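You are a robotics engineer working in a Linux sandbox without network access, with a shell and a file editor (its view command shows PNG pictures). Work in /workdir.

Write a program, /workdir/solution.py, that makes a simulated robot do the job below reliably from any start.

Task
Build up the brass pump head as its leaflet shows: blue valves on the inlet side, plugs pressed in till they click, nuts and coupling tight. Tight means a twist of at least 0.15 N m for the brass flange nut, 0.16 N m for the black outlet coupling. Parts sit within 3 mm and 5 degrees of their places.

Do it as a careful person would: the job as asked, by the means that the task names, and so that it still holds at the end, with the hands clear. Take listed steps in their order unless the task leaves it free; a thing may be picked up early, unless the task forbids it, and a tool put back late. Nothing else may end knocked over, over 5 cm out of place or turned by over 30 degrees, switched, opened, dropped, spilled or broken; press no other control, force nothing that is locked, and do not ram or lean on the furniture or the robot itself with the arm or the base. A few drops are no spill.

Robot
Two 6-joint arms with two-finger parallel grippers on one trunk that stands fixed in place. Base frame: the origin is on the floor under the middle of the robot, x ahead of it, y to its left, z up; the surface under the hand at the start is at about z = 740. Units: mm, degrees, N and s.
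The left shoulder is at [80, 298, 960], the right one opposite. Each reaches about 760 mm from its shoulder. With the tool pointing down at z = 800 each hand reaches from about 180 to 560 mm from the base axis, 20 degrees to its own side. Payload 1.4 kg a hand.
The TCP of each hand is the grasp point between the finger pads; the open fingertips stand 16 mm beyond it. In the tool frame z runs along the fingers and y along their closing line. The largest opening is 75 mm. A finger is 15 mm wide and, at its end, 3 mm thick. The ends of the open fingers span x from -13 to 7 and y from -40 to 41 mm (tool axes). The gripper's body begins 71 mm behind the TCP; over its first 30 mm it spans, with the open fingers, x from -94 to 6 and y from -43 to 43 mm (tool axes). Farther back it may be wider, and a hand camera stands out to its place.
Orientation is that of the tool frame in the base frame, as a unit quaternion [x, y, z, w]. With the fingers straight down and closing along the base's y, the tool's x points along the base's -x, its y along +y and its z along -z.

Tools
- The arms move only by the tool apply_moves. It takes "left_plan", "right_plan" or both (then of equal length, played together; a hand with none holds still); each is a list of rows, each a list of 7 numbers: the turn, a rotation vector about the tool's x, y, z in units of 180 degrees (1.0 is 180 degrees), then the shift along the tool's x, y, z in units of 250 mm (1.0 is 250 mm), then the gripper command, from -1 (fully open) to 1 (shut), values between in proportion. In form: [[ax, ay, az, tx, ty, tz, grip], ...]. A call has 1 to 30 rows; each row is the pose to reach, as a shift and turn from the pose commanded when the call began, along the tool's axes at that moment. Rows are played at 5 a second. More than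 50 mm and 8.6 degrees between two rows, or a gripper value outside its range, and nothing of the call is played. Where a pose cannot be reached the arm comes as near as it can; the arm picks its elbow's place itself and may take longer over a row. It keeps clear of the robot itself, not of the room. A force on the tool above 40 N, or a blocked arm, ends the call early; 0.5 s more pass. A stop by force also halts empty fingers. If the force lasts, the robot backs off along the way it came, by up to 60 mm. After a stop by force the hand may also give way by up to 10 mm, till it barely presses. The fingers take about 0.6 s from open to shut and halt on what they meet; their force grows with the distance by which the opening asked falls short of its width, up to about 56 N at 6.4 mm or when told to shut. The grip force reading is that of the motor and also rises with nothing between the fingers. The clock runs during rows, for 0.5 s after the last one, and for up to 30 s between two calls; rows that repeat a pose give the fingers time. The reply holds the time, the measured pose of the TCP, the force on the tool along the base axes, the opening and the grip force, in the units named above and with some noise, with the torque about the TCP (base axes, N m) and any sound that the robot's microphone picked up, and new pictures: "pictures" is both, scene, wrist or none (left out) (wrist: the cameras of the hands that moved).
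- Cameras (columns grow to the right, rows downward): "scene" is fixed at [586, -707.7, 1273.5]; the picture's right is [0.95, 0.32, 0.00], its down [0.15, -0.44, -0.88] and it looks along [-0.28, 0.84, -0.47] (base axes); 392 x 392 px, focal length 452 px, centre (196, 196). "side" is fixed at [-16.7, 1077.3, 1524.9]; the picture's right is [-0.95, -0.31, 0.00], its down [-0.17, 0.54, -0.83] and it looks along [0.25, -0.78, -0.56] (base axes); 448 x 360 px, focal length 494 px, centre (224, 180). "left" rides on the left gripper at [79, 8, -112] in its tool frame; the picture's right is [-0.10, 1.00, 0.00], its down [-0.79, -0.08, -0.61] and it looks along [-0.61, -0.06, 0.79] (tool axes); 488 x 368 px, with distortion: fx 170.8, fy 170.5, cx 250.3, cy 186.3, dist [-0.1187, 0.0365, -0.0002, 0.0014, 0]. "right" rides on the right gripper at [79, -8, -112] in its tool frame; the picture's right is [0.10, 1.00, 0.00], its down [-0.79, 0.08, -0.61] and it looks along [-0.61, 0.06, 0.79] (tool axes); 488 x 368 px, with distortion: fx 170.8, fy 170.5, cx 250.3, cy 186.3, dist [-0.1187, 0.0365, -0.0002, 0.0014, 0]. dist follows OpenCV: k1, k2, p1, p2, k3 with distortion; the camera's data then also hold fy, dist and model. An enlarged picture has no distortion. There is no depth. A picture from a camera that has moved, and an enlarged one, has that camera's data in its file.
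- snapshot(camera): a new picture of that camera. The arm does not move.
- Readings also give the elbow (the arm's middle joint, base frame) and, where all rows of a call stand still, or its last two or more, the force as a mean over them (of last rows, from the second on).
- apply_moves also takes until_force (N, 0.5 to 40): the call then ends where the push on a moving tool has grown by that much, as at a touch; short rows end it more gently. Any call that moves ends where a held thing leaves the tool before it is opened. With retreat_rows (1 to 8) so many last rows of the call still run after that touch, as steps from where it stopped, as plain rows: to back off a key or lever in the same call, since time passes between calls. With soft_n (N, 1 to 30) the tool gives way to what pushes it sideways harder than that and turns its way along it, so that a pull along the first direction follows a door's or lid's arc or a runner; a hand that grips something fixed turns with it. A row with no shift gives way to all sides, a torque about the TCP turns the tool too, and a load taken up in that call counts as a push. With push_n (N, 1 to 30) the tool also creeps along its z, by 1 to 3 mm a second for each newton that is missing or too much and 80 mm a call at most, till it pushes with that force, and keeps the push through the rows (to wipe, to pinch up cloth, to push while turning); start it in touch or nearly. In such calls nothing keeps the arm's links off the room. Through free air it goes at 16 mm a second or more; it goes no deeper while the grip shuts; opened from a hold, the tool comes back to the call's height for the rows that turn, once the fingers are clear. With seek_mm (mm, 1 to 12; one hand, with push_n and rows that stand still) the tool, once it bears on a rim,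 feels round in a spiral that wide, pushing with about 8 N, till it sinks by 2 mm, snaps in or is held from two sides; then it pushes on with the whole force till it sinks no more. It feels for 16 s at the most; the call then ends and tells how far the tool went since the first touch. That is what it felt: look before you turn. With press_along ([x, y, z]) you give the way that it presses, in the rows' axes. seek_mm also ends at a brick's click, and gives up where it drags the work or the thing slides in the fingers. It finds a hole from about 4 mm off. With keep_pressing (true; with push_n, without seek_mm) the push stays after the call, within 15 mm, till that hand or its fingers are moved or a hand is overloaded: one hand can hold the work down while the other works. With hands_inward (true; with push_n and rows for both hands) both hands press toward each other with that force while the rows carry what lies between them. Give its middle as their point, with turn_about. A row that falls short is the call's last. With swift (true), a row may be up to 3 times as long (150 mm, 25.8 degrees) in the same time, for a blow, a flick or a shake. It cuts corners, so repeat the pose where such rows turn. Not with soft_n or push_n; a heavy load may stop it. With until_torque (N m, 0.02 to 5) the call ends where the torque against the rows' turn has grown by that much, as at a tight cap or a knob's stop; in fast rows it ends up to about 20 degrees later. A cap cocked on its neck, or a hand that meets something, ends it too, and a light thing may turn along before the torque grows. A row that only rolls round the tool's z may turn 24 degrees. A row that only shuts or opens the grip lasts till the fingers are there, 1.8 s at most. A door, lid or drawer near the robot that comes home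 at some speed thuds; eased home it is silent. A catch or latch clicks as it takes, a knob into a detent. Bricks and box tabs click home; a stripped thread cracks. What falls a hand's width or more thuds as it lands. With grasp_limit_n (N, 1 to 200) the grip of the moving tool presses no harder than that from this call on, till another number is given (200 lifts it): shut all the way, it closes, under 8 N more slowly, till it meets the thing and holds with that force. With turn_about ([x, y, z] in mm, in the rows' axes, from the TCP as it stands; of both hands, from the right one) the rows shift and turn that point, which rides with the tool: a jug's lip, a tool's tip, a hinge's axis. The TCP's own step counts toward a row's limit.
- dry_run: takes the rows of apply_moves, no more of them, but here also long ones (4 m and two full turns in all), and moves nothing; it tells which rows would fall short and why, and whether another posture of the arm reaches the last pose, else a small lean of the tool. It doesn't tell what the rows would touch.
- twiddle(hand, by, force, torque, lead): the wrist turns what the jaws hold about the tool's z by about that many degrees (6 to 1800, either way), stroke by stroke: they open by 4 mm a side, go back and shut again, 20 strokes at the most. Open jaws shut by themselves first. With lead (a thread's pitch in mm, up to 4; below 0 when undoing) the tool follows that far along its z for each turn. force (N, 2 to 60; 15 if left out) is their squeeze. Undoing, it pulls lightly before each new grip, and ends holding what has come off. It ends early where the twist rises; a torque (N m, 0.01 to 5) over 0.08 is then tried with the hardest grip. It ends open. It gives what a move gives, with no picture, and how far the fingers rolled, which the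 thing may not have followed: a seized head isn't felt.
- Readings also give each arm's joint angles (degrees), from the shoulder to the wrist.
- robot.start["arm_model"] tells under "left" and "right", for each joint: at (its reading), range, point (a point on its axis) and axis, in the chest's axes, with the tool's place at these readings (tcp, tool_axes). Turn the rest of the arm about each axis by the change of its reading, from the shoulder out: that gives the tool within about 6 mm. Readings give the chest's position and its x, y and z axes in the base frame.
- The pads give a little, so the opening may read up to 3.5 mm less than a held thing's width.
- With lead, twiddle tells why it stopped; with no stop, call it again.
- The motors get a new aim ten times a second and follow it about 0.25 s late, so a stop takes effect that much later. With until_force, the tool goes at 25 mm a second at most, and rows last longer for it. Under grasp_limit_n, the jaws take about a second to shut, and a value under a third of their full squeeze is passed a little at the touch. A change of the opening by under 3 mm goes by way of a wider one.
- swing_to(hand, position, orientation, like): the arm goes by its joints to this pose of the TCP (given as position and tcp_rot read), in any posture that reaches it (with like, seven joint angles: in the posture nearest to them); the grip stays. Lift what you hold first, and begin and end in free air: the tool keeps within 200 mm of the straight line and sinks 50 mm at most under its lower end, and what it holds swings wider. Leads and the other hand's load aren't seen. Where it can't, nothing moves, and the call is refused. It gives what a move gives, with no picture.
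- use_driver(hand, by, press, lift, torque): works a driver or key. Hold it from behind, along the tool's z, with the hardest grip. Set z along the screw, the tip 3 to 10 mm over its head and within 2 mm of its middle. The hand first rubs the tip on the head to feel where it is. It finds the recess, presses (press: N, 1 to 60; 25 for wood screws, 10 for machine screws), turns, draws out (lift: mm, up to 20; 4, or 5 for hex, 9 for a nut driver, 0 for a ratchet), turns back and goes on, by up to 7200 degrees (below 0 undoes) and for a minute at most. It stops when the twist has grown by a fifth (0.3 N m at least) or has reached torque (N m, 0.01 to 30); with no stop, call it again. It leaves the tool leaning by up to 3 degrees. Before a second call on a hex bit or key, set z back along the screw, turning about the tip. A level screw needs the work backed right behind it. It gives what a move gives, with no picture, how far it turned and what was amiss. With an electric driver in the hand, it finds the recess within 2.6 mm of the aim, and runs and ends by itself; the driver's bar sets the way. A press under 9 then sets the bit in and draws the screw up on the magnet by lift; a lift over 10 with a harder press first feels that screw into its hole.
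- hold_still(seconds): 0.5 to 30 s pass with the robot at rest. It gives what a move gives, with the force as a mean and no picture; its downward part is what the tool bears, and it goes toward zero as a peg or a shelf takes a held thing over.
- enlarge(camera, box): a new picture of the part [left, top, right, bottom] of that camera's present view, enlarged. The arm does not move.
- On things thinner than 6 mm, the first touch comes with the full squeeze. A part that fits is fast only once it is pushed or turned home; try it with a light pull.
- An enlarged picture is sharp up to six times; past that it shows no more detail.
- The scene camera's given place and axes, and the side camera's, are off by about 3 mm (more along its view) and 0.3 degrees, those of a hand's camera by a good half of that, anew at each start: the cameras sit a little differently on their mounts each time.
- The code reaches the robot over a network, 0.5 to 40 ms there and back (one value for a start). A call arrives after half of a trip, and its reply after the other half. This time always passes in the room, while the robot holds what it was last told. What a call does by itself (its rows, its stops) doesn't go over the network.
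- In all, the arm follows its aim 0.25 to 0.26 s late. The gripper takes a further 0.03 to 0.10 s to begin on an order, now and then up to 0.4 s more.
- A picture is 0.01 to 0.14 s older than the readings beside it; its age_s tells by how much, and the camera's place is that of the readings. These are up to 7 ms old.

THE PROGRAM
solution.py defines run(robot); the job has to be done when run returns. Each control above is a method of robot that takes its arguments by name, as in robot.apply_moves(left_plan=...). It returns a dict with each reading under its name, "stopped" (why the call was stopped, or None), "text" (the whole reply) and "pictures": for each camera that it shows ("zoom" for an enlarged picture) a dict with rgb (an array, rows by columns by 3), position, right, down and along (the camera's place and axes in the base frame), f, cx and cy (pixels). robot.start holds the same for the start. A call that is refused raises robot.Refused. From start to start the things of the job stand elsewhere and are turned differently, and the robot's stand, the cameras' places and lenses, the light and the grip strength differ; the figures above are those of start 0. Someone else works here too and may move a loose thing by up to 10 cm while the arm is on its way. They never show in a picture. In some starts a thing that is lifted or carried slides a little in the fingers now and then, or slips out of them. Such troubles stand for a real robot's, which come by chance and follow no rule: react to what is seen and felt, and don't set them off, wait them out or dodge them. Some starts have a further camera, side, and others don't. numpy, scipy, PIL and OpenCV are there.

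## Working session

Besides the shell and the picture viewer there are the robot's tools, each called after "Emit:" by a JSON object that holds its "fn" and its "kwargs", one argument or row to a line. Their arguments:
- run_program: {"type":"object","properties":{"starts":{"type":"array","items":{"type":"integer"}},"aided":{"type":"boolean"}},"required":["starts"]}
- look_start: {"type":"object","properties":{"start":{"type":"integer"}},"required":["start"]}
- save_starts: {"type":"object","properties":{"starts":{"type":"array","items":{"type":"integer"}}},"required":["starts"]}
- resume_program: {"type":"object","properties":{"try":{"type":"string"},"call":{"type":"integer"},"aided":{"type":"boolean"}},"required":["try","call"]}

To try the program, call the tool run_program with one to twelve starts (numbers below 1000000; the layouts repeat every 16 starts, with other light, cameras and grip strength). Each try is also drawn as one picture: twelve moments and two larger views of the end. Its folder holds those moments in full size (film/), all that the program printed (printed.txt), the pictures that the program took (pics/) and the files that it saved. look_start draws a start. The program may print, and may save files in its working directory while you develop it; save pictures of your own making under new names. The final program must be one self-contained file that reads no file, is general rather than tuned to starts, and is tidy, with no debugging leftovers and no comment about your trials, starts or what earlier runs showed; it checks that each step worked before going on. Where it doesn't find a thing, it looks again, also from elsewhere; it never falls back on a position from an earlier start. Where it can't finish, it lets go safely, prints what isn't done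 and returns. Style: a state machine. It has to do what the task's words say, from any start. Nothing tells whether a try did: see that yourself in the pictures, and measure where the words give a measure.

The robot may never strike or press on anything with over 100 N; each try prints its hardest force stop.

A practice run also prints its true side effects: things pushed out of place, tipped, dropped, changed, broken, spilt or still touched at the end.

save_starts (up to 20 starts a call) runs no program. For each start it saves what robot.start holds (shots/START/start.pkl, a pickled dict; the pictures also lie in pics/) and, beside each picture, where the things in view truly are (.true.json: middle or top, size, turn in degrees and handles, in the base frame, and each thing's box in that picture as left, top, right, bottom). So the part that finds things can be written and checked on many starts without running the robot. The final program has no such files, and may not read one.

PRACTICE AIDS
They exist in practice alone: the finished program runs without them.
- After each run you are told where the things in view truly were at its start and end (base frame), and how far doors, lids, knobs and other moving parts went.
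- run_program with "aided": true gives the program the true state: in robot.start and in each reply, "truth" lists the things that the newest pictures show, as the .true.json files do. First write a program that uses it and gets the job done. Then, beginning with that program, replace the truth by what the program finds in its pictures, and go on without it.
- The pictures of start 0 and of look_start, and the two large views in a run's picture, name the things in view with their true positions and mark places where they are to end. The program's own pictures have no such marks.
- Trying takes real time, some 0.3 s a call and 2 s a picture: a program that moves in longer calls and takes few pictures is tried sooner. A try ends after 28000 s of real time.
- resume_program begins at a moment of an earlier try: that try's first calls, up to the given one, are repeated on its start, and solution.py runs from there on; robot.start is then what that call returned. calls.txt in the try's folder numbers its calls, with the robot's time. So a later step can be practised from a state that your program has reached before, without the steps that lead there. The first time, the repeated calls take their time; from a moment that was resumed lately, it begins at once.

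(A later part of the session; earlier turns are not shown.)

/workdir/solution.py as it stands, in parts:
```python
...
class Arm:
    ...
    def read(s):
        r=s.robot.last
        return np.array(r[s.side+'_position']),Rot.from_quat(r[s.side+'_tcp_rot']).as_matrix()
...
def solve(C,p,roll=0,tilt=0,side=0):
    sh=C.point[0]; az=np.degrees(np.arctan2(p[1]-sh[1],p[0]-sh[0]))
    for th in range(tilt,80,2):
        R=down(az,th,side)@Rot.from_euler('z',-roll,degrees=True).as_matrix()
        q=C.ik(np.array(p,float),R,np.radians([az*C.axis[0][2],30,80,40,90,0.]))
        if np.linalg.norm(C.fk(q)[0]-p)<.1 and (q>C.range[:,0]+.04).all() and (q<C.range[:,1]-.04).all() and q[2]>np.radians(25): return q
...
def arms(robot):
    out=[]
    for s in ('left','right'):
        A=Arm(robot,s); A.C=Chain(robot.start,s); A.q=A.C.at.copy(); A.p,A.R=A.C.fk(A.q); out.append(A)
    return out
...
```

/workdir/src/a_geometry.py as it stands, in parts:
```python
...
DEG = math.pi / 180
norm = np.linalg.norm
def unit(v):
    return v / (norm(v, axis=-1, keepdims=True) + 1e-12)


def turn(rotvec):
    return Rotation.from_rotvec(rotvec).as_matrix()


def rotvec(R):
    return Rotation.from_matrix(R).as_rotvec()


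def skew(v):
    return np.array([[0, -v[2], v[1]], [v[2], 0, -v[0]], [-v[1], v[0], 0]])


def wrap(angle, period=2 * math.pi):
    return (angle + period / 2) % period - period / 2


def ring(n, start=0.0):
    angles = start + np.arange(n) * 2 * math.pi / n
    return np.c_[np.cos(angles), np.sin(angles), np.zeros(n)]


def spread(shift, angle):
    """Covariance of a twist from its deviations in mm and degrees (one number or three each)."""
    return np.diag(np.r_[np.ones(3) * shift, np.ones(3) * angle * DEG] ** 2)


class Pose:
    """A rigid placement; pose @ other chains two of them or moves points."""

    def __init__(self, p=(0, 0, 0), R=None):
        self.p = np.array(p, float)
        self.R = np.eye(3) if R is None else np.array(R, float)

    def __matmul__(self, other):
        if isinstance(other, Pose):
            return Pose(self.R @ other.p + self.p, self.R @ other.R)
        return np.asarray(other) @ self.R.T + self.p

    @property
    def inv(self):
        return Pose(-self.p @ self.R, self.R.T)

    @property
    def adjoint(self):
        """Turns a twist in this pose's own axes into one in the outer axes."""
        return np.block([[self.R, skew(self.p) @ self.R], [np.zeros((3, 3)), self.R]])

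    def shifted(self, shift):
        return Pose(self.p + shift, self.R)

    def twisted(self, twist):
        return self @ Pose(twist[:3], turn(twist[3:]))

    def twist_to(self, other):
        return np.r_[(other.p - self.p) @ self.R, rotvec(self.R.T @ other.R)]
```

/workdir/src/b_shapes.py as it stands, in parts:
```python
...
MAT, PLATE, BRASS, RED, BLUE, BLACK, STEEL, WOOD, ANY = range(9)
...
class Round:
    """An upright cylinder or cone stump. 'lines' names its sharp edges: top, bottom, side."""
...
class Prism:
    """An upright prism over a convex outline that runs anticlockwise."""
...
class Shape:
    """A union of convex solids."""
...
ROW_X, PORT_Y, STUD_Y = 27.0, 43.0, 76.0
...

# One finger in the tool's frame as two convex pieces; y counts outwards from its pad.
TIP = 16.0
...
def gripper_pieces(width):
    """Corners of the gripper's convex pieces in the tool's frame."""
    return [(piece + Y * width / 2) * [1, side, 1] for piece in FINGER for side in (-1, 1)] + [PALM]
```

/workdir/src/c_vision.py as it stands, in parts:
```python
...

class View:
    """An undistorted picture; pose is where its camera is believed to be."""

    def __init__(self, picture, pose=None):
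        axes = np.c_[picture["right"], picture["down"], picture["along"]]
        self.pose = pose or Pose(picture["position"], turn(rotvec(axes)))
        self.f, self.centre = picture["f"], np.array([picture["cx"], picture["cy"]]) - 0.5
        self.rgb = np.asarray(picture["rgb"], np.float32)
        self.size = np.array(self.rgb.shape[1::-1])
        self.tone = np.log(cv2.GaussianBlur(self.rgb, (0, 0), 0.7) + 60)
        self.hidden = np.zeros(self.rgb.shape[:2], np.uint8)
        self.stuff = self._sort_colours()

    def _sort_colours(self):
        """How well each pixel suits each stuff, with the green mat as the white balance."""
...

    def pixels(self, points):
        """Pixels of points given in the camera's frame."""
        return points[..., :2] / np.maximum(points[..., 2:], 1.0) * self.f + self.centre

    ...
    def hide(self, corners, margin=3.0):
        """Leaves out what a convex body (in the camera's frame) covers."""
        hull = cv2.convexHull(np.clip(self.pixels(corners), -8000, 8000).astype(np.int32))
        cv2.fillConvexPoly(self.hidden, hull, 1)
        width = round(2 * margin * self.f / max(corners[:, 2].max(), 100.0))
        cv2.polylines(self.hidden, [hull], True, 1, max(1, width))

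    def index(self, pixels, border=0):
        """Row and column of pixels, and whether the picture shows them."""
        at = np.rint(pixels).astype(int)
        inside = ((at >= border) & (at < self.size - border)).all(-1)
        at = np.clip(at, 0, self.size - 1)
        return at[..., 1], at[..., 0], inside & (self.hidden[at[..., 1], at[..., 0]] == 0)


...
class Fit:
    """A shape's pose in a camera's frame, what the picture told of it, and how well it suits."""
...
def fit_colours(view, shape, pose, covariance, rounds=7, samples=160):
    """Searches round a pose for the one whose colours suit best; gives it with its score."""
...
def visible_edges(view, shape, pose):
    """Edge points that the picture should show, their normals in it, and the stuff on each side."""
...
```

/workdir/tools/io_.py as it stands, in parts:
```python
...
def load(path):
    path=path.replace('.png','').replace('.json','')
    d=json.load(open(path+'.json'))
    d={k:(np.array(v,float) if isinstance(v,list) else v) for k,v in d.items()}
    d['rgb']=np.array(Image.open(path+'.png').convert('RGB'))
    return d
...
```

View /workdir/view/a.png

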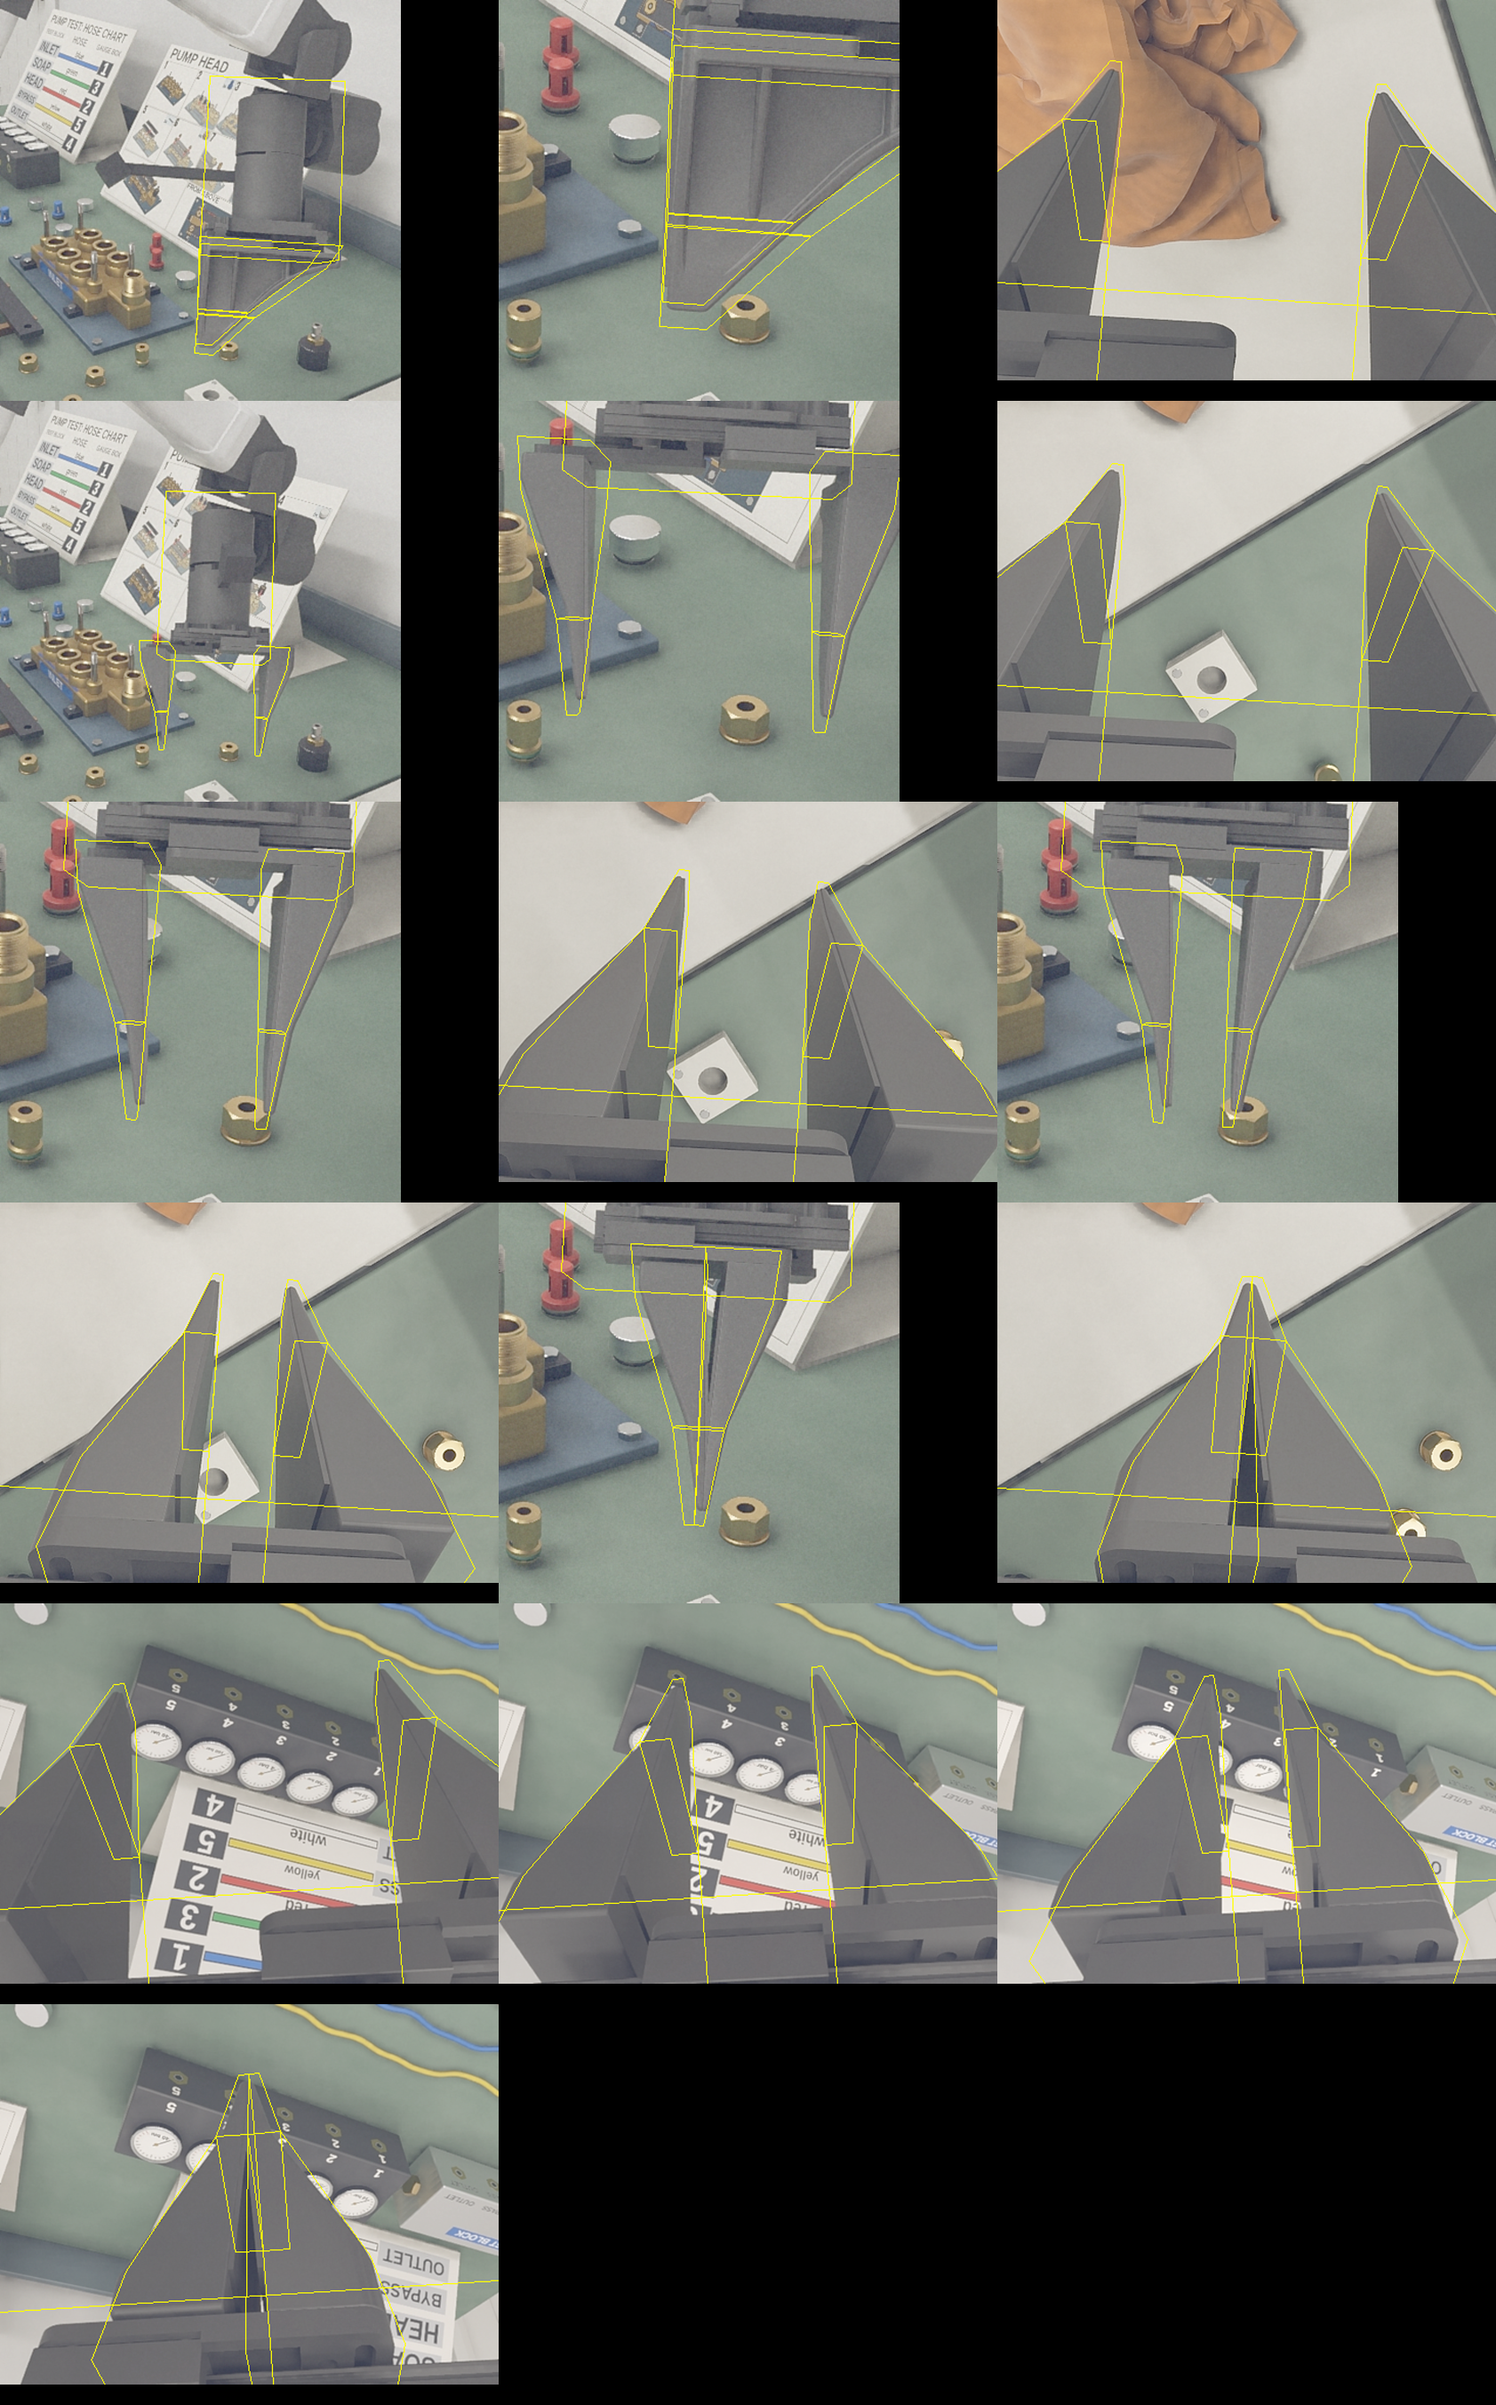

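```bash
cd /workdir && python3 - <<'E'
s=open('src/a_geometry.py').read()
i=s.index('class Pose:')
s=s[:i]+'''class Pose:
    """A rigid placement or a stack of them; pose @ other chains two of them or moves points."""

    def __init__(self, p=(0, 0, 0), R=np.eye(3)):
        self.p, self.R = np.asarray(p, float), np.asarray(R, float)
        if self.p.shape[:-1] != self.R.shape[:-2]:
            self.p, self.R = self.p + 0 * self.R[..., 0], self.R + 0 * self.p[..., None]

    def __matmul__(self, other):
        if isinstance(other, Pose):
            return Pose((self.R @ other.p[..., None])[..., 0] + self.p, self.R @ other.R)
        points = np.asarray(other)
        return points @ self.R.swapaxes(-1, -2) + (self.p if points.ndim == 1 else self.p[..., None, :])

    def __getitem__(self, k):
        return Pose(self.p[k], self.R[k])

    @property
    def inv(self):
        return Pose(-(self.p[..., None, :] @ self.R)[..., 0, :], self.R.swapaxes(-1, -2))

    @property
    def up(self):
        return self.R[..., 2]

    @property
    def tilt(self):
        return np.arccos(np.clip(self.R[..., 2, 2], -1, 1))

    @property
    def yaw(self):
        return np.arctan2(self.R[..., 1, 0] - self.R[..., 0, 1], self.R[..., 0, 0] + self.R[..., 1, 1])

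    @property
    def adjoint(self):
        """Turns a twist in this pose's own axes into one in the outer axes."""
        return np.block([[self.R, skew(self.p) @ self.R], [np.zeros((3, 3)), self.R]])

    def shifted(self, shift):
        return Pose(self.p + shift, self.R)

    def twisted(self, twist):
        return self @ Pose(twist[..., :3], turn(twist[..., 3:]))

    def twist_to(self, other):
        step = self.inv @ other
        return np.concatenate([step.p, rotvec(step.R)], -1)


def spin(axis, angle):
    """The turn about an axis by an angle, or a stack of turns for several angles."""
    return Pose(R=turn(np.multiply.outer(angle, axis)))
'''
open('src/a_geometry.py','w').write(s)
s=open('src/b_shapes.py').read()
i=s.index('# One finger')
s=s[:i]+'''
def valve_shape(colour):
    return Shape([Round(ANY, 0, 2.6, 11, lines=""), Round(BLACK, 2.6, 4.9, 11, lines="tb"),
                  Round(ANY, 4.9, 6.2, 11, lines=""), Round(colour, 6.2, 10, 11),
                  Round(colour, 10, 29.3, 7, lines="ts")])


BLUE_VALVE, RED_VALVE = valve_shape(BLUE), valve_shape(RED)
PLUG = Shape([Round(ANY, 0, 2.4, 11, lines="b"), Round(BLACK, 2.4, 4.7, 11, lines="tb"),
              Round(ANY, 4.7, 8, 11, lines=""), Round(ANY, 8, 19, 14, lines="bs"),
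              Round(STEEL, 19, 19.6, 14, lines="t")])
NUT = Shape([Round(BRASS, 0.2, 1.8, 11.5, lines="tb"), Prism(BRASS, 1.8, 12.5, ring(6) * 11, lines="s"),
             Round(BRASS, 12.5, 14, 9.5, lines="t", holes=[(0, 0, 4.2)])])
JETTER = Shape([Round(BRASS, 0, 4, 4.5, 7.9, lines="b"), Round(ANY, 4, 7, 7.9, lines=""),
                Round(BRASS, 7, 8.8, 7.9, lines="t"), Round(BRASS, 8.8, 13, 6.3, lines=""),
                Round(BRASS, 13, 25, 7.9, lines="ts"),
                Round(BRASS, 25, 26, 7.9, 6.7, lines="", holes=[(0, 0, 3.2)])])
COUPLING = Shape([Round(BLACK, 0, 26, 18.2), Round(BRASS, 26, 33, 8, lines=""),
                  Round(STEEL, 33, 49, 5.8, lines="ts"),
                  Round(STEEL, 49, 50, 5.8, 5, lines="", holes=[(0, 0, 2.7)])])
COVER = Shape([box(BLACK, -15, 15, -90, 90, 0, 8, holes=[(0, y, 5) for y in (-STUD_Y, STUD_Y)])])

'''+s[i:]
open('src/b_shapes.py','w').write(s)
E
cat > src/d_arm.py <<'E'
# ----------------------------------------------------------------------------------------------
# The arms. Their joints are: azimuth, shoulder, elbow, wrist pitch, wrist side and roll.
# ----------------------------------------------------------------------------------------------

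AZIMUTH, SHOULDER, ELBOW, PITCH, SIDE, ROLL = range(6)
AXES = (Z, Y, Y, Y, X, Z)
LINKS = np.array([(20, 0, 0), (0, 0, 264), (-60, 0, 245), (0, 0, 74), (0, 0, 0), (44, 0, 166.3)])
LOWEST = np.array([-140, -85, 24, -87, -80, -117]) * DEG
HIGHEST = np.array([140, 115, 172, 87, 80, 117]) * DEG
FRICTION = np.array([0.3, 1.3, 0.75, 0.8, 0.7, 0.8]) * DEG    # how far an aim must lead its joint
BALANCE = np.array([0, -0.2, -0.1, -0.1, 0, 0]) * DEG         # the lead at which a joint is at ease
STIFFNESS = np.array([80, 80, 80, 10, 10, 10]) * 1000.0       # N mm for each radian of lead
OPEN = 75.0


class Mishap(Exception):
    """A step didn't go as it should."""


class Chain:
    """An arm's nominal kinematics, for one set of joint angles or a stack of them."""

    def __init__(self, foot):
        self.foot = np.asarray(foot, float)

    def frames(self, q):
        """The tool's pose, and each joint's axis with a point on it."""
        frame, axes, points = Pose(self.foot), [], []
        for angle, axis, link in zip(np.moveaxis(q, -1, 0), AXES, LINKS):
            frame = frame @ spin(axis, angle)
            axes.append(frame.R @ axis)
            points.append(frame.p)
            frame = frame @ Pose(link)
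        return frame, np.stack(axes, -2), np.stack(points, -2)

    def pose(self, q):
        return self.frames(q)[0]

    def jacobian(self, q, point=(0, 0, 0)):
        """How a point of the tool moves and the tool turns with each joint, in the base's axes."""
        tool, axes, points = self.frames(q)
        return np.r_[np.cross(axes, tool @ point - points).T, axes.T]

    def joints(self, tool):
        """The angles that give a pose; where it is too far, the elbow's is below its range."""
        wrist = tool @ -LINKS[ROLL] - self.foot
        azimuth = np.arctan2(wrist[..., 1], wrist[..., 0])
        R = spin(Z, -azimuth).R @ tool.R
        pitch = np.arctan2(R[..., 0, 2], R[..., 2, 2]) % (2 * math.pi)
        out = norm(wrist[..., :2], axis=-1) - LINKS[AZIMUTH, 0] - LINKS[PITCH, 2] * np.sin(pitch)
        up = wrist[..., 2] - LINKS[PITCH, 2] * np.cos(pitch)
        upper, fore = norm(LINKS[SHOULDER]), norm(LINKS[ELBOW])
        bend = np.arccos(np.clip((out ** 2 + up ** 2 - upper ** 2 - fore ** 2) / (2 * upper * fore), -1, 1))
        shoulder = np.arctan2(out, up) - np.arctan2(fore * np.sin(bend), upper + fore * np.cos(bend))
        elbow = bend - math.atan2(LINKS[ELBOW, 0], LINKS[ELBOW, 2])
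        return np.stack([azimuth, shoulder, elbow, pitch - shoulder - elbow,
                         -np.arcsin(np.clip(R[..., 1, 2], -1, 1)), np.arctan2(R[..., 1, 0], R[..., 1, 1])], -1)


def slack(q):
    """How far joint angles are inside their ranges."""
    return np.minimum(q - LOWEST, HIGHEST - q).min(-1)


class Calibration:
    """What lies between an arm's readings and its hand's true pose, learned by a Kalman filter.

    The state's rows are the joints' offsets, play and sag, a twist of the arm's foot, one of the
    hand, and a remainder that holds only near the posture in which it was seen.
    """

    def __init__(self, chain):
        self.chain, self.seen_at = chain, np.zeros(6)
        self.state = np.zeros((6, 6))
        self.state[1:3] = np.array([[-0.14, -0.11, -0.03, -0.09, -0.15, -0.19], [0, 0.05, 0.05, 0.7, 0.3, 0.3]]) * DEG
        self.remainder = spread(0.7, 0.2)
        self.covariance = np.diag(np.r_[
            (np.array([0.7, 0.7, 0.7, 2, 2, 3] + [0.03] * 6 + [0.01, 0.1, 0.1, 0.2, 0.2, 0.5]) * DEG) ** 2,
            np.diag(spread([7, 7, 3], 0.5)), np.diag(spread(2, 0.4)), np.diag(self.remainder)])

    def _causes(self, q, lead):
        tool, axes, points = self.chain.frames(q)
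        lever = (np.cross(Z, (tool @ (-20, 0, -100))[..., None, :] - points) * axes).sum(-1) / 100
        return np.array([np.ones_like(q), np.clip(lead / FRICTION, -1, 1) + 0 * q, lever])

    def _error(self, q, lead):
        return np.einsum("c...j,cj->...j", self._causes(q, lead), self.state[:3])

    def _ends(self):
        foot = Pose(self.chain.foot)
        return foot.twisted(self.state[3]) @ foot.inv, Pose().twisted(self.state[4] + self.state[5])

    def pose(self, q, lead=0.0):
        base, hand = self._ends()
        return base @ self.chain.pose(q + self._error(q, lead)) @ hand

    def joints(self, tool):
        base, hand = self._ends()
        q = self.chain.joints(base.inv @ tool @ hand.inv)
        return q - self._error(q, 0.0)

    def _jacobian(self, q, lead):
        tool = self.chain.pose(q)
        by_joint = np.kron(np.eye(2), tool.R.T) @ self.chain.jacobian(q)
        return np.hstack([by_joint * cause for cause in self._causes(q, lead)]
                         + [(tool.inv @ Pose(self.chain.foot)).adjoint, np.eye(6), np.eye(6)])

    def doubt(self, q, lead):
        """Moves the filter on to this posture and gives the covariance of the hand's twist."""
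        keep = math.exp(-norm(q - self.seen_at) / (25 * DEG) - 0.03)
        self.seen_at = q
        self.state[5] *= keep
        self.covariance[30:] *= keep
        self.covariance[:, 30:] *= keep
        self.covariance[30:, 30:] += (1 - keep ** 2) * self.remainder
        jacobian = self._jacobian(q, lead)
        return jacobian @ self.covariance @ jacobian.T

    def learn(self, q, lead, tool, information, pull):
        """Takes in a sighting of the hand at the pose tool."""
        jacobian = self._jacobian(q, lead)
        self.covariance = np.linalg.inv(np.linalg.inv(self.covariance) + jacobian.T @ information @ jacobian)
        change = self.covariance @ jacobian.T @ (information @ self.pose(q, lead).twist_to(tool) + pull)
        self.state += change.reshape(6, 6)


def row_counts(poses):
    """How many rows each step along a stack of poses takes at full speed."""
    steps = poses[:-1].twist_to(poses[1:])
    return np.maximum(norm(steps[:, :3], axis=1) / 48, norm(steps[:, 3:], axis=1) / (8.3 * DEG))


class Arm:
    """One arm with its gripper and camera. q holds its read joint angles, aim the commanded ones."""

    def __init__(self, robot, side):
        self.robot, self.side = robot, side
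        model = robot.start["arm_model"][side]
        mirror = model["axis"][0][2]
        self.signs = np.array([mirror, 1, 1, 1, mirror, mirror])
        self.chain = Chain(np.r_[model["point"][0][:2], 0] + np.round(robot.start["chest position"]))
        self.calibration = Calibration(self.chain)
        self.lens = robot.start["pictures"][side]
        self.aim = self._angles(model["at"])
        self.mount = self.chain.pose(self.aim).inv @ camera_pose(self.lens)
        self.opening, self.heard = OPEN, ""
        self._take(robot.start)

    def _angles(self, reading):
        return (np.delete(reading, 2) - [0, 0, 0, 0, 90, 0]) * self.signs * DEG

    def _take(self, reply):
        q = self._angles(reply[self.side + "_joint angles"])
        jacobian = self.chain.jacobian(q)[:3]
        miss = reply[self.side + "_position"] - self.chain.pose(q).p
        self.q = q + jacobian.T @ np.linalg.solve(jacobian @ jacobian.T + 200 ** 2 * np.eye(3), miss)
        self.width = reply[self.side + "_width"]
        self.force = np.array(reply[self.side + "_wrist_force"])
        self.torque = np.array(reply[self.side + "_ft_torque"])

    @property
    def tool(self):
        return self.calibration.pose(self.q, self.aim - self.q)

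    def play(self, aims, opening=None, **options):
        """Sends the joints' aims as rows, with more rows where a step is too long for one."""
        self.opening = self.opening if opening is None else opening
        aims = np.r_[[self.aim], aims]
        counts = np.ceil(1.02 * row_counts(self.chain.pose(aims)) + 1e-6).astype(int)
        aims = np.concatenate([np.linspace(a, b, n + 1)[1:] for a, b, n in zip(aims, aims[1:], counts)])
        for part in np.array_split(aims, math.ceil(len(aims) / 30)):
            steps = self.chain.pose(self.aim).twist_to(self.chain.pose(part))
            rows = np.c_[steps[:, 3:] / math.pi, steps[:, :3] / 250, np.full(len(part), 1 - 2 * self.opening / OPEN)]
            reply = self.robot.apply_moves(**{self.side + "_plan": rows.tolist()}, **options)
            self._take(reply)
            self.aim = self.q if reply["stopped"] else part[-1]
            if reply["stopped"]:
                raise Mishap(f"the {self.side} arm was stopped: {reply['stopped']}")

    def anchor(self):
        """Sets the aim outright, so that small errors of the relative rows don't add up."""
        tool = self.chain.pose(self.aim)
        self._take(self.robot.swing_to(hand=self.side, position=tool.p.tolist(),
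                                       orientation=Rotation.from_matrix(tool.R).as_quat().tolist()))

    def follow(self, path, speed=0.9, rest=0, **options):
        """Moves along joint angles, with each aim leading its joint by as much as friction needs."""
        path = np.r_[[self.q], path]
        along = np.r_[0, np.cumsum(row_counts(self.chain.pose(path)) + 1e-9)]
        count = math.ceil(along[-1] / speed) + 2
        pace = np.minimum(np.minimum(np.arange(count, 0, -1), np.arange(count) + 1), 3)
        stops = np.cumsum(pace) / pace.sum() * along[-1]
        at, way, aims = self.q, np.zeros(6), []
        for q in np.transpose([np.interp(stops, along, angles) for angles in path.T]):
            moves = ((q - at) * way > 0) | (abs(q - at) > 0.1 * DEG)
            at, way = np.where(moves, q, at), np.where(moves, np.sign(q - at), way)
            aims.append(at + BALANCE + FRICTION * way)
        self.play(aims + aims[-1:] * rest, **options)

    def line(self, start, end):
        """The joint angles along the straight way between two poses of the tool."""
        return self.calibration.joints(start.twisted(np.outer(np.linspace(0, 1, 9)[1:], start.twist_to(end))))

    def glide(self, tool, speed=0.3, **options):
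        path = self.line(self.tool, tool)
        if slack(path).min() < -1 * DEG:
            raise Mishap(f"the {self.side} arm can't reach there")
        self.follow(np.clip(path, LOWEST, HIGHEST), speed, **options)

    def grip(self, opening, **options):
        self.play([self.aim], opening, **options)

    def look(self, points, least=0.0):
        """An enlarged picture round these points, without the gripper; None if they are out of view."""
        box = picture_box(self.lens, (self.tool @ self.mount).inv @ points, least)
        if box is None:
            return None
        picture = self.robot.enlarge(camera=self.side, box=box)["pictures"]["zoom"]
        self.q = self.chain.joints(camera_pose(picture) @ self.mount.inv)
        to_camera = self.mount.inv.adjoint
        doubt = to_camera @ self.calibration.doubt(self.q, self.aim - self.q) @ to_camera.T
        view = View(picture, self.tool @ self.mount, doubt)
        for piece in gripper_pieces(self.width):
            view.hide(self.mount.inv @ piece, 2.0)
        return view

    def learn(self, view, fit, place):
        """Refines the calibration by the fit of a thing whose place is known."""
        to_thing = (self.mount @ fit.pose).inv.adjoint
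        self.calibration.learn(self.q, self.aim - self.q, place @ (self.mount @ fit.pose).inv,
                               to_thing.T @ fit.information @ to_thing, -to_thing.T @ fit.pull)
        view.pose = self.tool @ self.mount
E
python3 - <<'E'
s=open('/workdir/src/c_vision.py').read()
s=s.replace('''class View:
    """An undistorted picture; pose is where its camera is believed to be."""

    def __init__(self, picture, pose=None):
        axes = np.c_[picture["right"], picture["down"], picture["along"]]
        self.pose = pose or Pose(picture["position"], turn(rotvec(axes)))
''','''def camera_pose(picture):
    return Pose(picture["position"], turn(rotvec(np.c_[picture["right"], picture["down"], picture["along"]])))


def picture_box(lens, points, least=0.0):
    """The box in a camera's plain picture round points given in its frame; None if it shows none."""
    points = points[unit(points)[:, 2] > 0.45]
    if not len(points):
        return None
    flat = points[:, :2] / points[:, 2:]
    k1, k2 = lens.get("dist", (0, 0))[:2]
    square = (flat ** 2).sum(1, keepdims=True)
    pixels = flat * (1 + k1 * square + k2 * square ** 2) * lens["f"] + (lens["cx"], lens["cy"])
    middle, half = (pixels.max(0) + pixels.min(0)) / 2, np.maximum(np.ptp(pixels, axis=0), least) / 2
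    low, high = np.maximum(middle - half, 0), np.minimum(middle + half, lens["rgb"].shape[1::-1])
    return np.r_[low, high].tolist() if (high - low > 10).all() else None


class View:
    """An undistorted picture; pose is where its camera is believed to be, doubt the covariance."""

    def __init__(self, picture, pose=None, doubt=spread(3, 0.3)):
        self.pose, self.doubt = camera_pose(picture) if pose is None else pose, doubt
''')
s=s.replace('''    def pixels(self, points):''','''    def expect(self, place, covariance):
        """Where a thing should be in the camera's frame, with the camera's doubt added to its own."""
        pose = self.pose.inv @ place
        return pose, covariance + pose.inv.adjoint @ self.doubt @ pose.inv.adjoint.T

    def pixels(self, points):''')
open('/workdir/src/c_vision.py','w').write(s)
E
cat > tools/build.py <<'E'
"""python3 tools/build.py [final | exp/foo.py]  -> solution.py"""
import sys,glob
arg=sys.argv[1] if len(sys.argv)>1 else 'dev'
files=sorted(glob.glob('/workdir/src/[a-z]_*.py'))
if arg.endswith('.py'): files.append(arg)
if arg!='final': files.append('/workdir/tools/hook.py')
open('/workdir/solution.py','w').write('\n\n\n'.join(open(f).read().strip('\n') for f in files)+'\n')
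compile(open('/workdir/solution.py').read(),'solution.py','exec'); print('built',arg,sum(1 for _ in open('/workdir/solution.py')))
E
cat > tools/hook.py <<'E'
# ---- development hook (not in the final program)
import pickle, time, traceback
np.set_printoptions(precision=2, suppress=True, linewidth=200)
LOG=[]; FITS=[]; NOTES=[]; STATE=dict(t=0)
def note(*a):
    NOTES.append(f"[{len(LOG)} {STATE['t']:.0f}s] "+' '.join(f'{x:.2f}' if isinstance(x,(float,np.floating)) else str(x) for x in a))
def twdeg(t): return np.r_[t[:3],np.degrees(t[3:])]
class Rec:
    def __init__(s, robot): s.r=robot; s.start=robot.start; s.Refused=robot.Refused
    def __getattr__(s, name):
        def f(**kw):
            t0=time.time(); rep=getattr(s.r,name)(**kw)
            d={k:v for k,v in rep.items() if k!='pictures'}; STATE['t']=rep.get('t',STATE['t'])
            d['pictures']={c:{a:b for a,b in p.items() if a!='rgb'} for c,p in rep.get('pictures',{}).items()}
            LOG.append(dict(n=len(LOG)+1,name=name,kw=kw,rep=d,dt=time.time()-t0))
            extra=[l for l in rep['text'].split('\n') if not l.startswith(('t:','left_','right_','chest','left joints allow','right joints allow'))]
            if extra and name!='enlarge': note('   >>',name,' | '.join(extra))
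            return rep
        return f
_View_init=View.__init__
def _vi(s,*a,**k): _View_init(s,*a,**k); s.n=len(LOG)
View.__init__=_vi
_fit_edges=fit_edges
def fit_edges(view,shape,start,prior,covariance,*a,**k):
    f=_fit_edges(view,shape,start,prior,covariance,*a,**k)
    name=next((n for n,v in globals().items() if v is shape),'shape')
    FITS.append(dict(n=view.n,name=name,pix=visible_edges(view,shape,f.pose)[1].astype(np.float32),support=f.support,count=f.count,pose=(f.pose.p,f.pose.R),prior=(prior.p,prior.R),cov=covariance,cam=(view.pose.p,view.pose.R),hidden=cv2.imencode('.png',view.hidden)[1]))
    return f
fit_edges.__defaults__=None
_run=run
def run(robot):
    robot=Rec(robot); t0=time.time(); c0=time.process_time()
    try: _run(robot)
    except BaseException: print(traceback.format_exc()[-1500:]); note(traceback.format_exc())
    finally:
        st={k:v for k,v in robot.start.items() if k!='pictures'}
        pickle.dump((st,LOG,FITS),open('log.pkl','wb')); open('notes.txt','w').write('\n'.join(NOTES)+'\n')
        print(f"calls {len(LOG)} sim {STATE['t']:.0f} real {time.time()-t0:.0f} cpu {time.process_time()-c0:.0f}")
E
cat > /tmp/t.py <<'E'
from dev import *
D=pickle.load(open('exp/D8.pkl','rb'))
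class R: pass
for s in D:
    st,out,H=D[s]; H=Pose(*H); r=R(); r.start=pickle.load(open(f'shots/{s}/start.pkl','rb'))
    for side in('left','right'):
      for order in (1,-1):
        A=Arm(r,side); E=[]
        O=[o for o in out if 'fit' in o and o['cam']==side][::order]
        for o in O:
            A.q=A.chain.joints(Pose(*o['campose'])@A.mount.inv); A.aim=A._angles(np.insert(np.degrees(o['move']['qc']),2,0))
            P=A.calibration.doubt(A.q,A.aim-A.q); f=Fit(Pose(*o['fit'][:2]),o['info'],np.zeros(6),1,1)
            E.append(np.r_[twdeg(A.tool.twist_to(H@(A.mount@f.pose).inv)),twdeg(np.sqrt(np.diag(P)))]); A.learn(R(),f,H)
        E=np.array(E); sm=np.array([o['move'].get('small') is not None for o in O])
        if order==1: print(s,side,'small',E[sm][:,:6].std(0),E[sm][:,6:].mean(0),'wide',E[-20:,:6].std(0),E[-20:,6:].mean(0))
        else: print(E[:5]); print(np.degrees(A.calibration.state[1:3]).ravel())
E
./py /tmp/t.py
```

```text
2 left small [0.41 0.37 0.28 0.05 0.09 0.08] [0.38 0.37 0.38 0.12 0.13 0.11] wide [0.51 0.61 0.36 0.13 0.09 0.21] [0.79 0.78 0.78 0.22 0.22 0.21]
[[ 0.13  2.42 -4.07 -0.81  1.08 -1.09 11.35 10.92  7.54  2.16  2.26  3.19]
 [ 1.22 -0.35  1.42 -0.03  0.1   0.26  2.25  1.96  2.04  0.48  0.41  0.32]
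 [-1.01  0.39  0.76  0.02 -0.14 -0.26  1.42  1.29  1.19  0.32  0.35  0.26]
 [ 1.09  0.99  0.5   0.26 -0.06  0.3   2.18  1.65  1.93  0.34  0.33  0.29]
 [ 0.63 -0.75  1.37 -0.08 -0.04  0.11  2.02  2.29  1.89  0.5   0.54  0.26]]
[-0.2  -0.11 -0.02 -0.06 -0.14 -0.14  0.    0.11 -0.02  0.7   0.44  0.45]
2 right small [0.4  0.42 0.26 0.05 0.08 0.08] [0.38 0.37 0.39 0.12 0.13 0.11] wide [0.9  0.8  0.52 0.17 0.18 0.2 ] [0.8  0.8  0.77 0.22 0.22 0.21]
[[ 1.97 -0.74 -1.09  0.42 -0.33 -1.97 11.87 11.44  9.49  2.25  2.2   3.2 ]
 [-0.92 -0.21  3.14 -0.14  0.63 -0.26  3.11  3.35  2.43  0.65  0.63  0.38]
 [ 0.62  0.05  0.19  0.11  0.13  0.09  1.62  1.91  1.61  0.4   0.37  0.27]
 [-0.46  0.05  0.96  0.11  0.06 -0.29  1.23  2.15  1.51  0.38  0.34  0.26]
 [ 0.38 -0.92  0.19  0.03 -0.03  0.34  1.38  1.26  1.3   0.29  0.27  0.24]]
[-0.2  -0.11 -0.04 -0.09 -0.14 -0.13  0.    0.09 -0.04  0.62  0.49  0.27]
4 left small [0.34 0.49 0.25 0.06 0.08 0.07] [0.4  0.39 0.4  0.13 0.14 0.11] wide [0.81 0.59 0.42 0.15 0.1  0.33] [0.8  0.81 0.78 0.23 0.23 0.21]
[[ 0.29  0.77 -3.89 -0.82 -1.16  1.88 11.53 10.72  6.3   2.15  2.25  3.2 ]
 [-0.49 -0.07 -0.23 -0.15  0.23 -0.33  2.12  1.96  2.66  0.48  0.46  0.33]
 [ 1.22 -0.42  1.    0.06  0.1   0.68  2.88  2.03  2.56  0.51  0.49  0.27]
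 [-0.38  0.65  0.43 -0.12  0.01 -0.36  1.73  1.64  1.23  0.32  0.33  0.25]
 [-0.37 -1.07  0.27 -0.1  -0.13 -0.15  0.95  1.04  1.    0.27  0.28  0.23]]
[-0.18 -0.1  -0.04 -0.1  -0.15 -0.16  0.    0.03 -0.01  0.82  0.26  0.4 ]
4 right small [0.38 0.48 0.36 0.06 0.08 0.08] [0.39 0.38 0.4  0.12 0.13 0.11] wide [0.68 0.58 0.51 0.15 0.14 0.33] [0.81 0.8  0.78 0.22 0.22 0.21]
[[ 0.2  -0.32 -3.88 -2.37 -0.73 -3.64 11.4  11.86  9.07  2.11  2.32  3.2 ]
 [ 1.2   1.26 -2.37  0.25 -0.18  0.53  2.37  2.43  1.66  0.53  0.53  0.3 ]
 [ 3.    2.42 -0.16  0.08  0.38 -0.21  2.39  2.21  1.88  0.54  0.5   0.29]
 [-0.42 -0.59 -1.65  0.21  0.04 -0.17  1.59  1.48  1.29  0.33  0.32  0.24]
 [-0.73 -0.89  0.71  0.08  0.07 -0.3   1.03  0.94  0.97  0.26  0.25  0.23]]
[-0.19 -0.11 -0.03 -0.1  -0.15 -0.16  0.    0.07 -0.02  0.67  0.43  0.25]
```

```bash
cd /workdir && python3 - <<'E'
s=open('src/d_arm.py').read()
s=s.replace("""        self.state[1:3] = np.array([[-0.14, -0.11, -0.03, -0.09, -0.15, -0.19], [0, 0.05, 0.05, 0.7, 0.3, 0.3]]) * DEG
""","""        self.state[1] = np.array([-0.19, -0.11, -0.03, -0.09, -0.15, -0.15]) * DEG
        self.state[2] = np.array([0, 0.07, 0, 0.7, 0.4, 0.35]) * DEG
""")
open('src/d_arm.py','w').write(s)
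E
cat > src/e_room.py <<'E'
# ----------------------------------------------------------------------------------------------
# Keeping clear: the arm is a cloud of balls, and everything else is made of convex solids
# ----------------------------------------------------------------------------------------------

FAR = 20.0    # clearances are not measured beyond this


def ball_row(a, b, count, radius):
    return np.c_[np.linspace(a, b, count), np.full(count, radius)]


FINGER_BALLS = np.concatenate([
    ball_row((7 - r, r, z), (back + r, r, z), count, r)
    for z, back, r, count in ((14.5, -8, 1.5, 4), (10.5, -12, 1.8, 5), (6, -17, 2.3, 5), (1, -22, 2.7, 5),
                              (-5, -28, 3.2, 6), (-12, -35, 4, 6), (-21, -45, 5.2, 6), (-32, -58, 7, 6),
                              (-45, -74, 9.5, 6), (-62, -96, 12, 6))])
HAND_BALLS = np.concatenate(
    [ball_row((-7, y, -85), (-81, y, -85), 4, 16) for y in (-30, 0, 30)]
    + [ball_row((-44, 0, -115), (-44, 0, -180), 3, 34), ball_row((0, 0, -122), (66, 0, -126), 5, 10),
       ball_row((88, -6, -126), (88, 6, -126), 2, 15)])


def arm_balls(arm, q, width, load=None):
    """Centres for each of a stack of postures, and radii; load has more balls in the tool's frame."""
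    fingers = [(FINGER_BALLS + [0, width / 2, 0, 0]) * [1, side, 1, 1] for side in (-1, 1)]
    hand = np.concatenate(fingers + [HAND_BALLS] + ([] if load is None else [load]))
    _, axes, points = arm.chain.frames(q)
    links = np.concatenate([np.linspace(points[:, ELBOW], points[:, PITCH], 6, axis=1),
                            (points[:, SIDE] - 52 * axes[:, SIDE])[:, None]], 1)
    return np.concatenate([arm.calibration.pose(q) @ hand[:, :3], links], 1), np.r_[hand[:, 3], [42] * 7]


class Obstacles:
    """Shapes at their places."""

    def __init__(self, things):
        normals = [shape.normals @ pose.R.T for shape, pose in things]
        self.offsets = np.concatenate([shape.offsets + n @ pose.p for (shape, pose), n in zip(things, normals)])
        self.normals = np.concatenate(normals)
        corners = [pose @ solid.corners for shape, pose in things for solid in shape.solids]
        self.low, self.high = np.array([c.min(0) for c in corners]), np.array([c.max(0) for c in corners])

    def clearance(self, centres, radii):
        """The least gap of each cloud of balls in a stack."""
        gaps = np.full(centres.shape[:2], FAR)
        reach = (radii + FAR)[:, None]
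        low, high = centres - reach, centres + reach
        near = ((low.min(1)[:, None] < self.high) & (high.max(1)[:, None] > self.low)).all(2)
        for k in np.flatnonzero(near.any(0)):
            clouds = np.flatnonzero(near[:, k])
            cloud, ball = np.nonzero(((low[clouds] < self.high[k]) & (high[clouds] > self.low[k])).all(2))
            at = clouds[cloud], ball
            gap = (centres[at] @ self.normals[k].T - self.offsets[k]).max(1) - radii[ball]
            gaps[at] = np.minimum(gaps[at], gap)
        return gaps.min(1)
E
cat > exp/x1.py <<'E'
MAT_Z=740.
def ball(c,r): return np.asarray(c)+r*np.r_[ring(8),[Z,-Z],ring(8)*.7+.7*Z,ring(8)*.7-.7*Z]
def zoom(robot,cam,c,r):
    lens=robot.start['pictures'][cam]
    return robot.enlarge(camera=cam,box=picture_box(lens,camera_pose(lens).inv@ball(c,r)))['pictures']['zoom']
def toolpose(p,az,tilt=0): return Pose(p,turn(Z*az*DEG)@turn(Y*(180-tilt)*DEG))
def sight(A,shape,H,pts=None):
    v=A.look(H@shape.corners if pts is None else pts)
    prior,cov=v.expect(H,spread(.05,.02)); st=prior
    if np.sqrt(np.diag(cov)[:3]).max()>2.5: st=fit_colours(v,shape,prior,cov)[0]
    f=fit_edges(v,shape,st,prior,cov); t0=A.tool
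    if f.support>.5: A.learn(v,f,H)
    note('sight',f.support,f.count,A.tool.p-t0.p); return v
def close_look(A,shape,place,cov):
    v=A.look(ball(place@shape.middle,shape.radius+2.5*np.sqrt(cov[0,0])+5),70)
    prior,cov=v.expect(place,cov); st,sc=fit_colours(v,shape,prior,cov); f=fit_edges(v,shape,st,prior,cov)
    note('look',sc,f.support,f.count,(v.pose@f.pose).p,np.degrees((v.pose@f.pose).tilt)); return v.pose@f.pose
def in_hand(A,shape,held):
    v=A.look(ball((A.tool@held)@shape.middle,shape.radius+8),70)
    prior=A.mount.inv@held; T=(held.inv@Pose((0,0,12))).adjoint; cov=T@spread([2,1.2,2],[1.5,4,2])@T.T
    st,sc=fit_colours(v,shape,prior,cov); f=fit_edges(v,shape,st,prior,cov); h=A.mount@f.pose
    note('inhand',sc,f.support,f.count,h.p,h.p-held.p,np.degrees(np.cross(held.up,h.up)),twdeg(np.sqrt(np.diag(np.linalg.inv(f.information+np.linalg.inv(cov)))))); return h
def state(A,tag,goal=None):
    note(tag,'p',A.tool.p,'' if goal is None else ('err',A.tool.p-goal.p),'lead',np.degrees(A.aim-A.q),'F',A.force,'T',A.torque,'w',A.width)
def landing(A,point,target):
    J=A.chain.jacobian(A.q,point)[:3]; P=np.eye(3)-np.outer(J[:,SHOULDER],Z)/J[2,SHOULDER]
    return (P@(A.tool@point-target))[:2],(P@J)[:2],(A.tool@point-target)[2]
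def trim(A,point,target,tol=.4):
    for k in range(6):
        e,J,h=landing(A,point,target); note('  trim',e,h,'lead',np.degrees(A.aim-A.q))
        if norm(e)<tol: break
        d=np.zeros(6); d[3:5]=-np.linalg.solve(J[:,3:5],e); d[abs(d)*norm(J,axis=0)<tol*.5]=0
        q=A.q; aim=A.q+d+BALANCE+FRICTION*np.sign(d)
        aim=np.where(d==0,A.q+BALANCE+np.clip(A.aim-A.q-BALANCE,-.6*FRICTION,.6*FRICTION),aim)
        A.play([aim]*3); note('     want',np.degrees(d),'got',np.degrees(A.q-q))
def drop(A,point,depth,n=4):
    J=A.chain.jacobian(A.q,point); a=A.q+BALANCE+np.clip(A.aim-A.q-BALANCE,-.6*FRICTION,.6*FRICTION); a[1]=A.q[1]+BALANCE[1]+FRICTION[1]
    b=a.copy(); b[1]-=depth/J[2,1]; A.play(np.linspace(a,b,n))
def go(A,T,speed=.9): A.follow([A.calibration.joints(T)],speed,rest=1)
def pick(A,shape,c,tip,width,tilt=0,az=None):
    d=np.r_[c,0]-A.chain.foot; az=np.degrees(np.arctan2(d[1],d[0])) if az is None else az
    G=toolpose((0,0,tip+7*math.sin(tilt*DEG)+5*math.cos(tilt*DEG)),az,tilt)@Pose((0,0,-11)); P=Pose([*c,MAT_Z])
    A.opening=width+25; go(A,(P@G).shifted(110*Z)); A.glide((P@G).shifted(35*Z),.6,rest=1); state(A,'over',(P@G).shifted(35*Z))
    P=close_look(A,shape,P,spread([5,5,.3],[.1,.1,20 if shape is NUT else 1]))
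    if shape is NUT: G=spin(Z,wrap(P.yaw-az*DEG,60*DEG))@G
    T=Pose(P.p)@G
    A.glide(T,.15,rest=1); state(A,'down',T); held=A.tool.inv@P
    A.grip(0); state(A,'shut'); A.glide(T.shifted(30*Z),.3); held=in_hand(A,shape,held.shifted(-Y*held.p[1]));  A.glide(T.shifted(120*Z),.6)
    return held
def hover(A,shape,H,held,target,az,h=6):
    T=Pose(target)@held.inv; T=Pose(target)@spin(Z,az*DEG-np.arctan2(-T.R[0,1],T.R[1,1]))@held.inv
    go(A,T.shifted(60*Z)); sight(A,shape,H); A.glide(T.shifted(h*Z),.2,rest=1); state(A,'hover',T.shifted(h*Z))
    for k in range(2):
        sight(A,shape,H,ball(target,65)); trim(A,held.p,target)
    return T
def push(A,point,F,n=4,q=None):
    q=A.q if q is None else q
    tau=A.chain.jacobian(q,point)[:3].T@(-Z*F); A.play(np.linspace(A.aim,q+BALANCE+tau/STIFFNESS+FRICTION*[0,1,0,0,0,0],n+1)[1:])
def setup(robot,side):
    L,R=Arm(robot,'left'),Arm(robot,'right')
    v=View(zoom(robot,'scene',(405,-30,770),190)); pr,cov=v.expect(Pose((405,-17,MAT_Z)),spread([15,15,.1],[.05,.05,10]))
    f=fit_edges(v,HEAD,fit_colours(v,HEAD,pr,cov)[0],pr,cov); H=v.pose@f.pose; H=Pose([*H.p[:2],MAT_Z],turn(Z*H.yaw)); note('head',f.support,H.p)
    go(R,toolpose((260,-450,1000),-35)); go(L,toolpose((260,450,1000),35))
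    for A,s in((L,1),(R,-1)):
        if A.side not in side: continue
        for p,az,t in [((330,s*200,950),-s*40,0),((430,s*60,920),-s*10,20),((380,0,900),-s*70,0)]:
            go(A,toolpose(p,az,t)); sight(A,HEAD,H)
        if len(side)>1: go(A,toolpose((260,s*450,1000),s*35))
    return L,R,H
def run(robot):
    A,R,H=setup(robot,['left'])
    for (c,c2,py,tilt) in [((378,236),(440,140),43,0),((466,219),(447,271),0,30)]:
        held=pick(A,BLUE_VALVE,c,17,14,tilt); target=H@(-27,py,56)
        T=hover(A,HEAD,H,held,target,-30); zoom(robot,'scene',target,45)
        drop(A,held.p,landing(A,held.p,target)[2]+5); state(A,'drop'); note(A.tool@held.p-target); zoom(robot,'scene',target,45)
        A.glide(T.shifted(-14*Z),.1); state(A,'in'); note(A.tool@held.p-target); zoom(robot,'scene',target,45)
        A.grip(28); A.glide(T.shifted(30*Z),.3); A.look(ball(target,35)); zoom(robot,'scene',target,45); A.glide(T.shifted(90*Z),.6)
        held=pick(A,PLUG,c2,11,28,tilt)
        T=hover(A,HEAD,H,held,target,-60); zoom(robot,'scene',target,45)
        drop(A,held.p,landing(A,held.p,target)[2]+5); state(A,'drop'); note(A.tool@held.p-target); zoom(robot,'scene',target,45)
        for F in (3,6,10,14,18,22,26,30):
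            push(A,held.p,F); state(A,f'push {F}'); note(A.tool@held.p-target,np.degrees((A.tool@held).up))
        zoom(robot,'scene',target,45); push(A,held.p,0); state(A,'relax')
        A.grip(38); A.glide(T.shifted(30*Z),.3); A.look(ball(target,35)); zoom(robot,'scene',target,45); A.glide(T.shifted(90*Z),.6)
    note(robot.dry_run(left_plan=[[0,0,0,0,0,0,0],[0,0,0,-2,0,0,0]])['text'])
    state(A,'before anchor'); A.anchor(); state(A,'anchored')
E
python3 tools/build.py exp/x1.py
```

```text
built exp/x1.py 892
```

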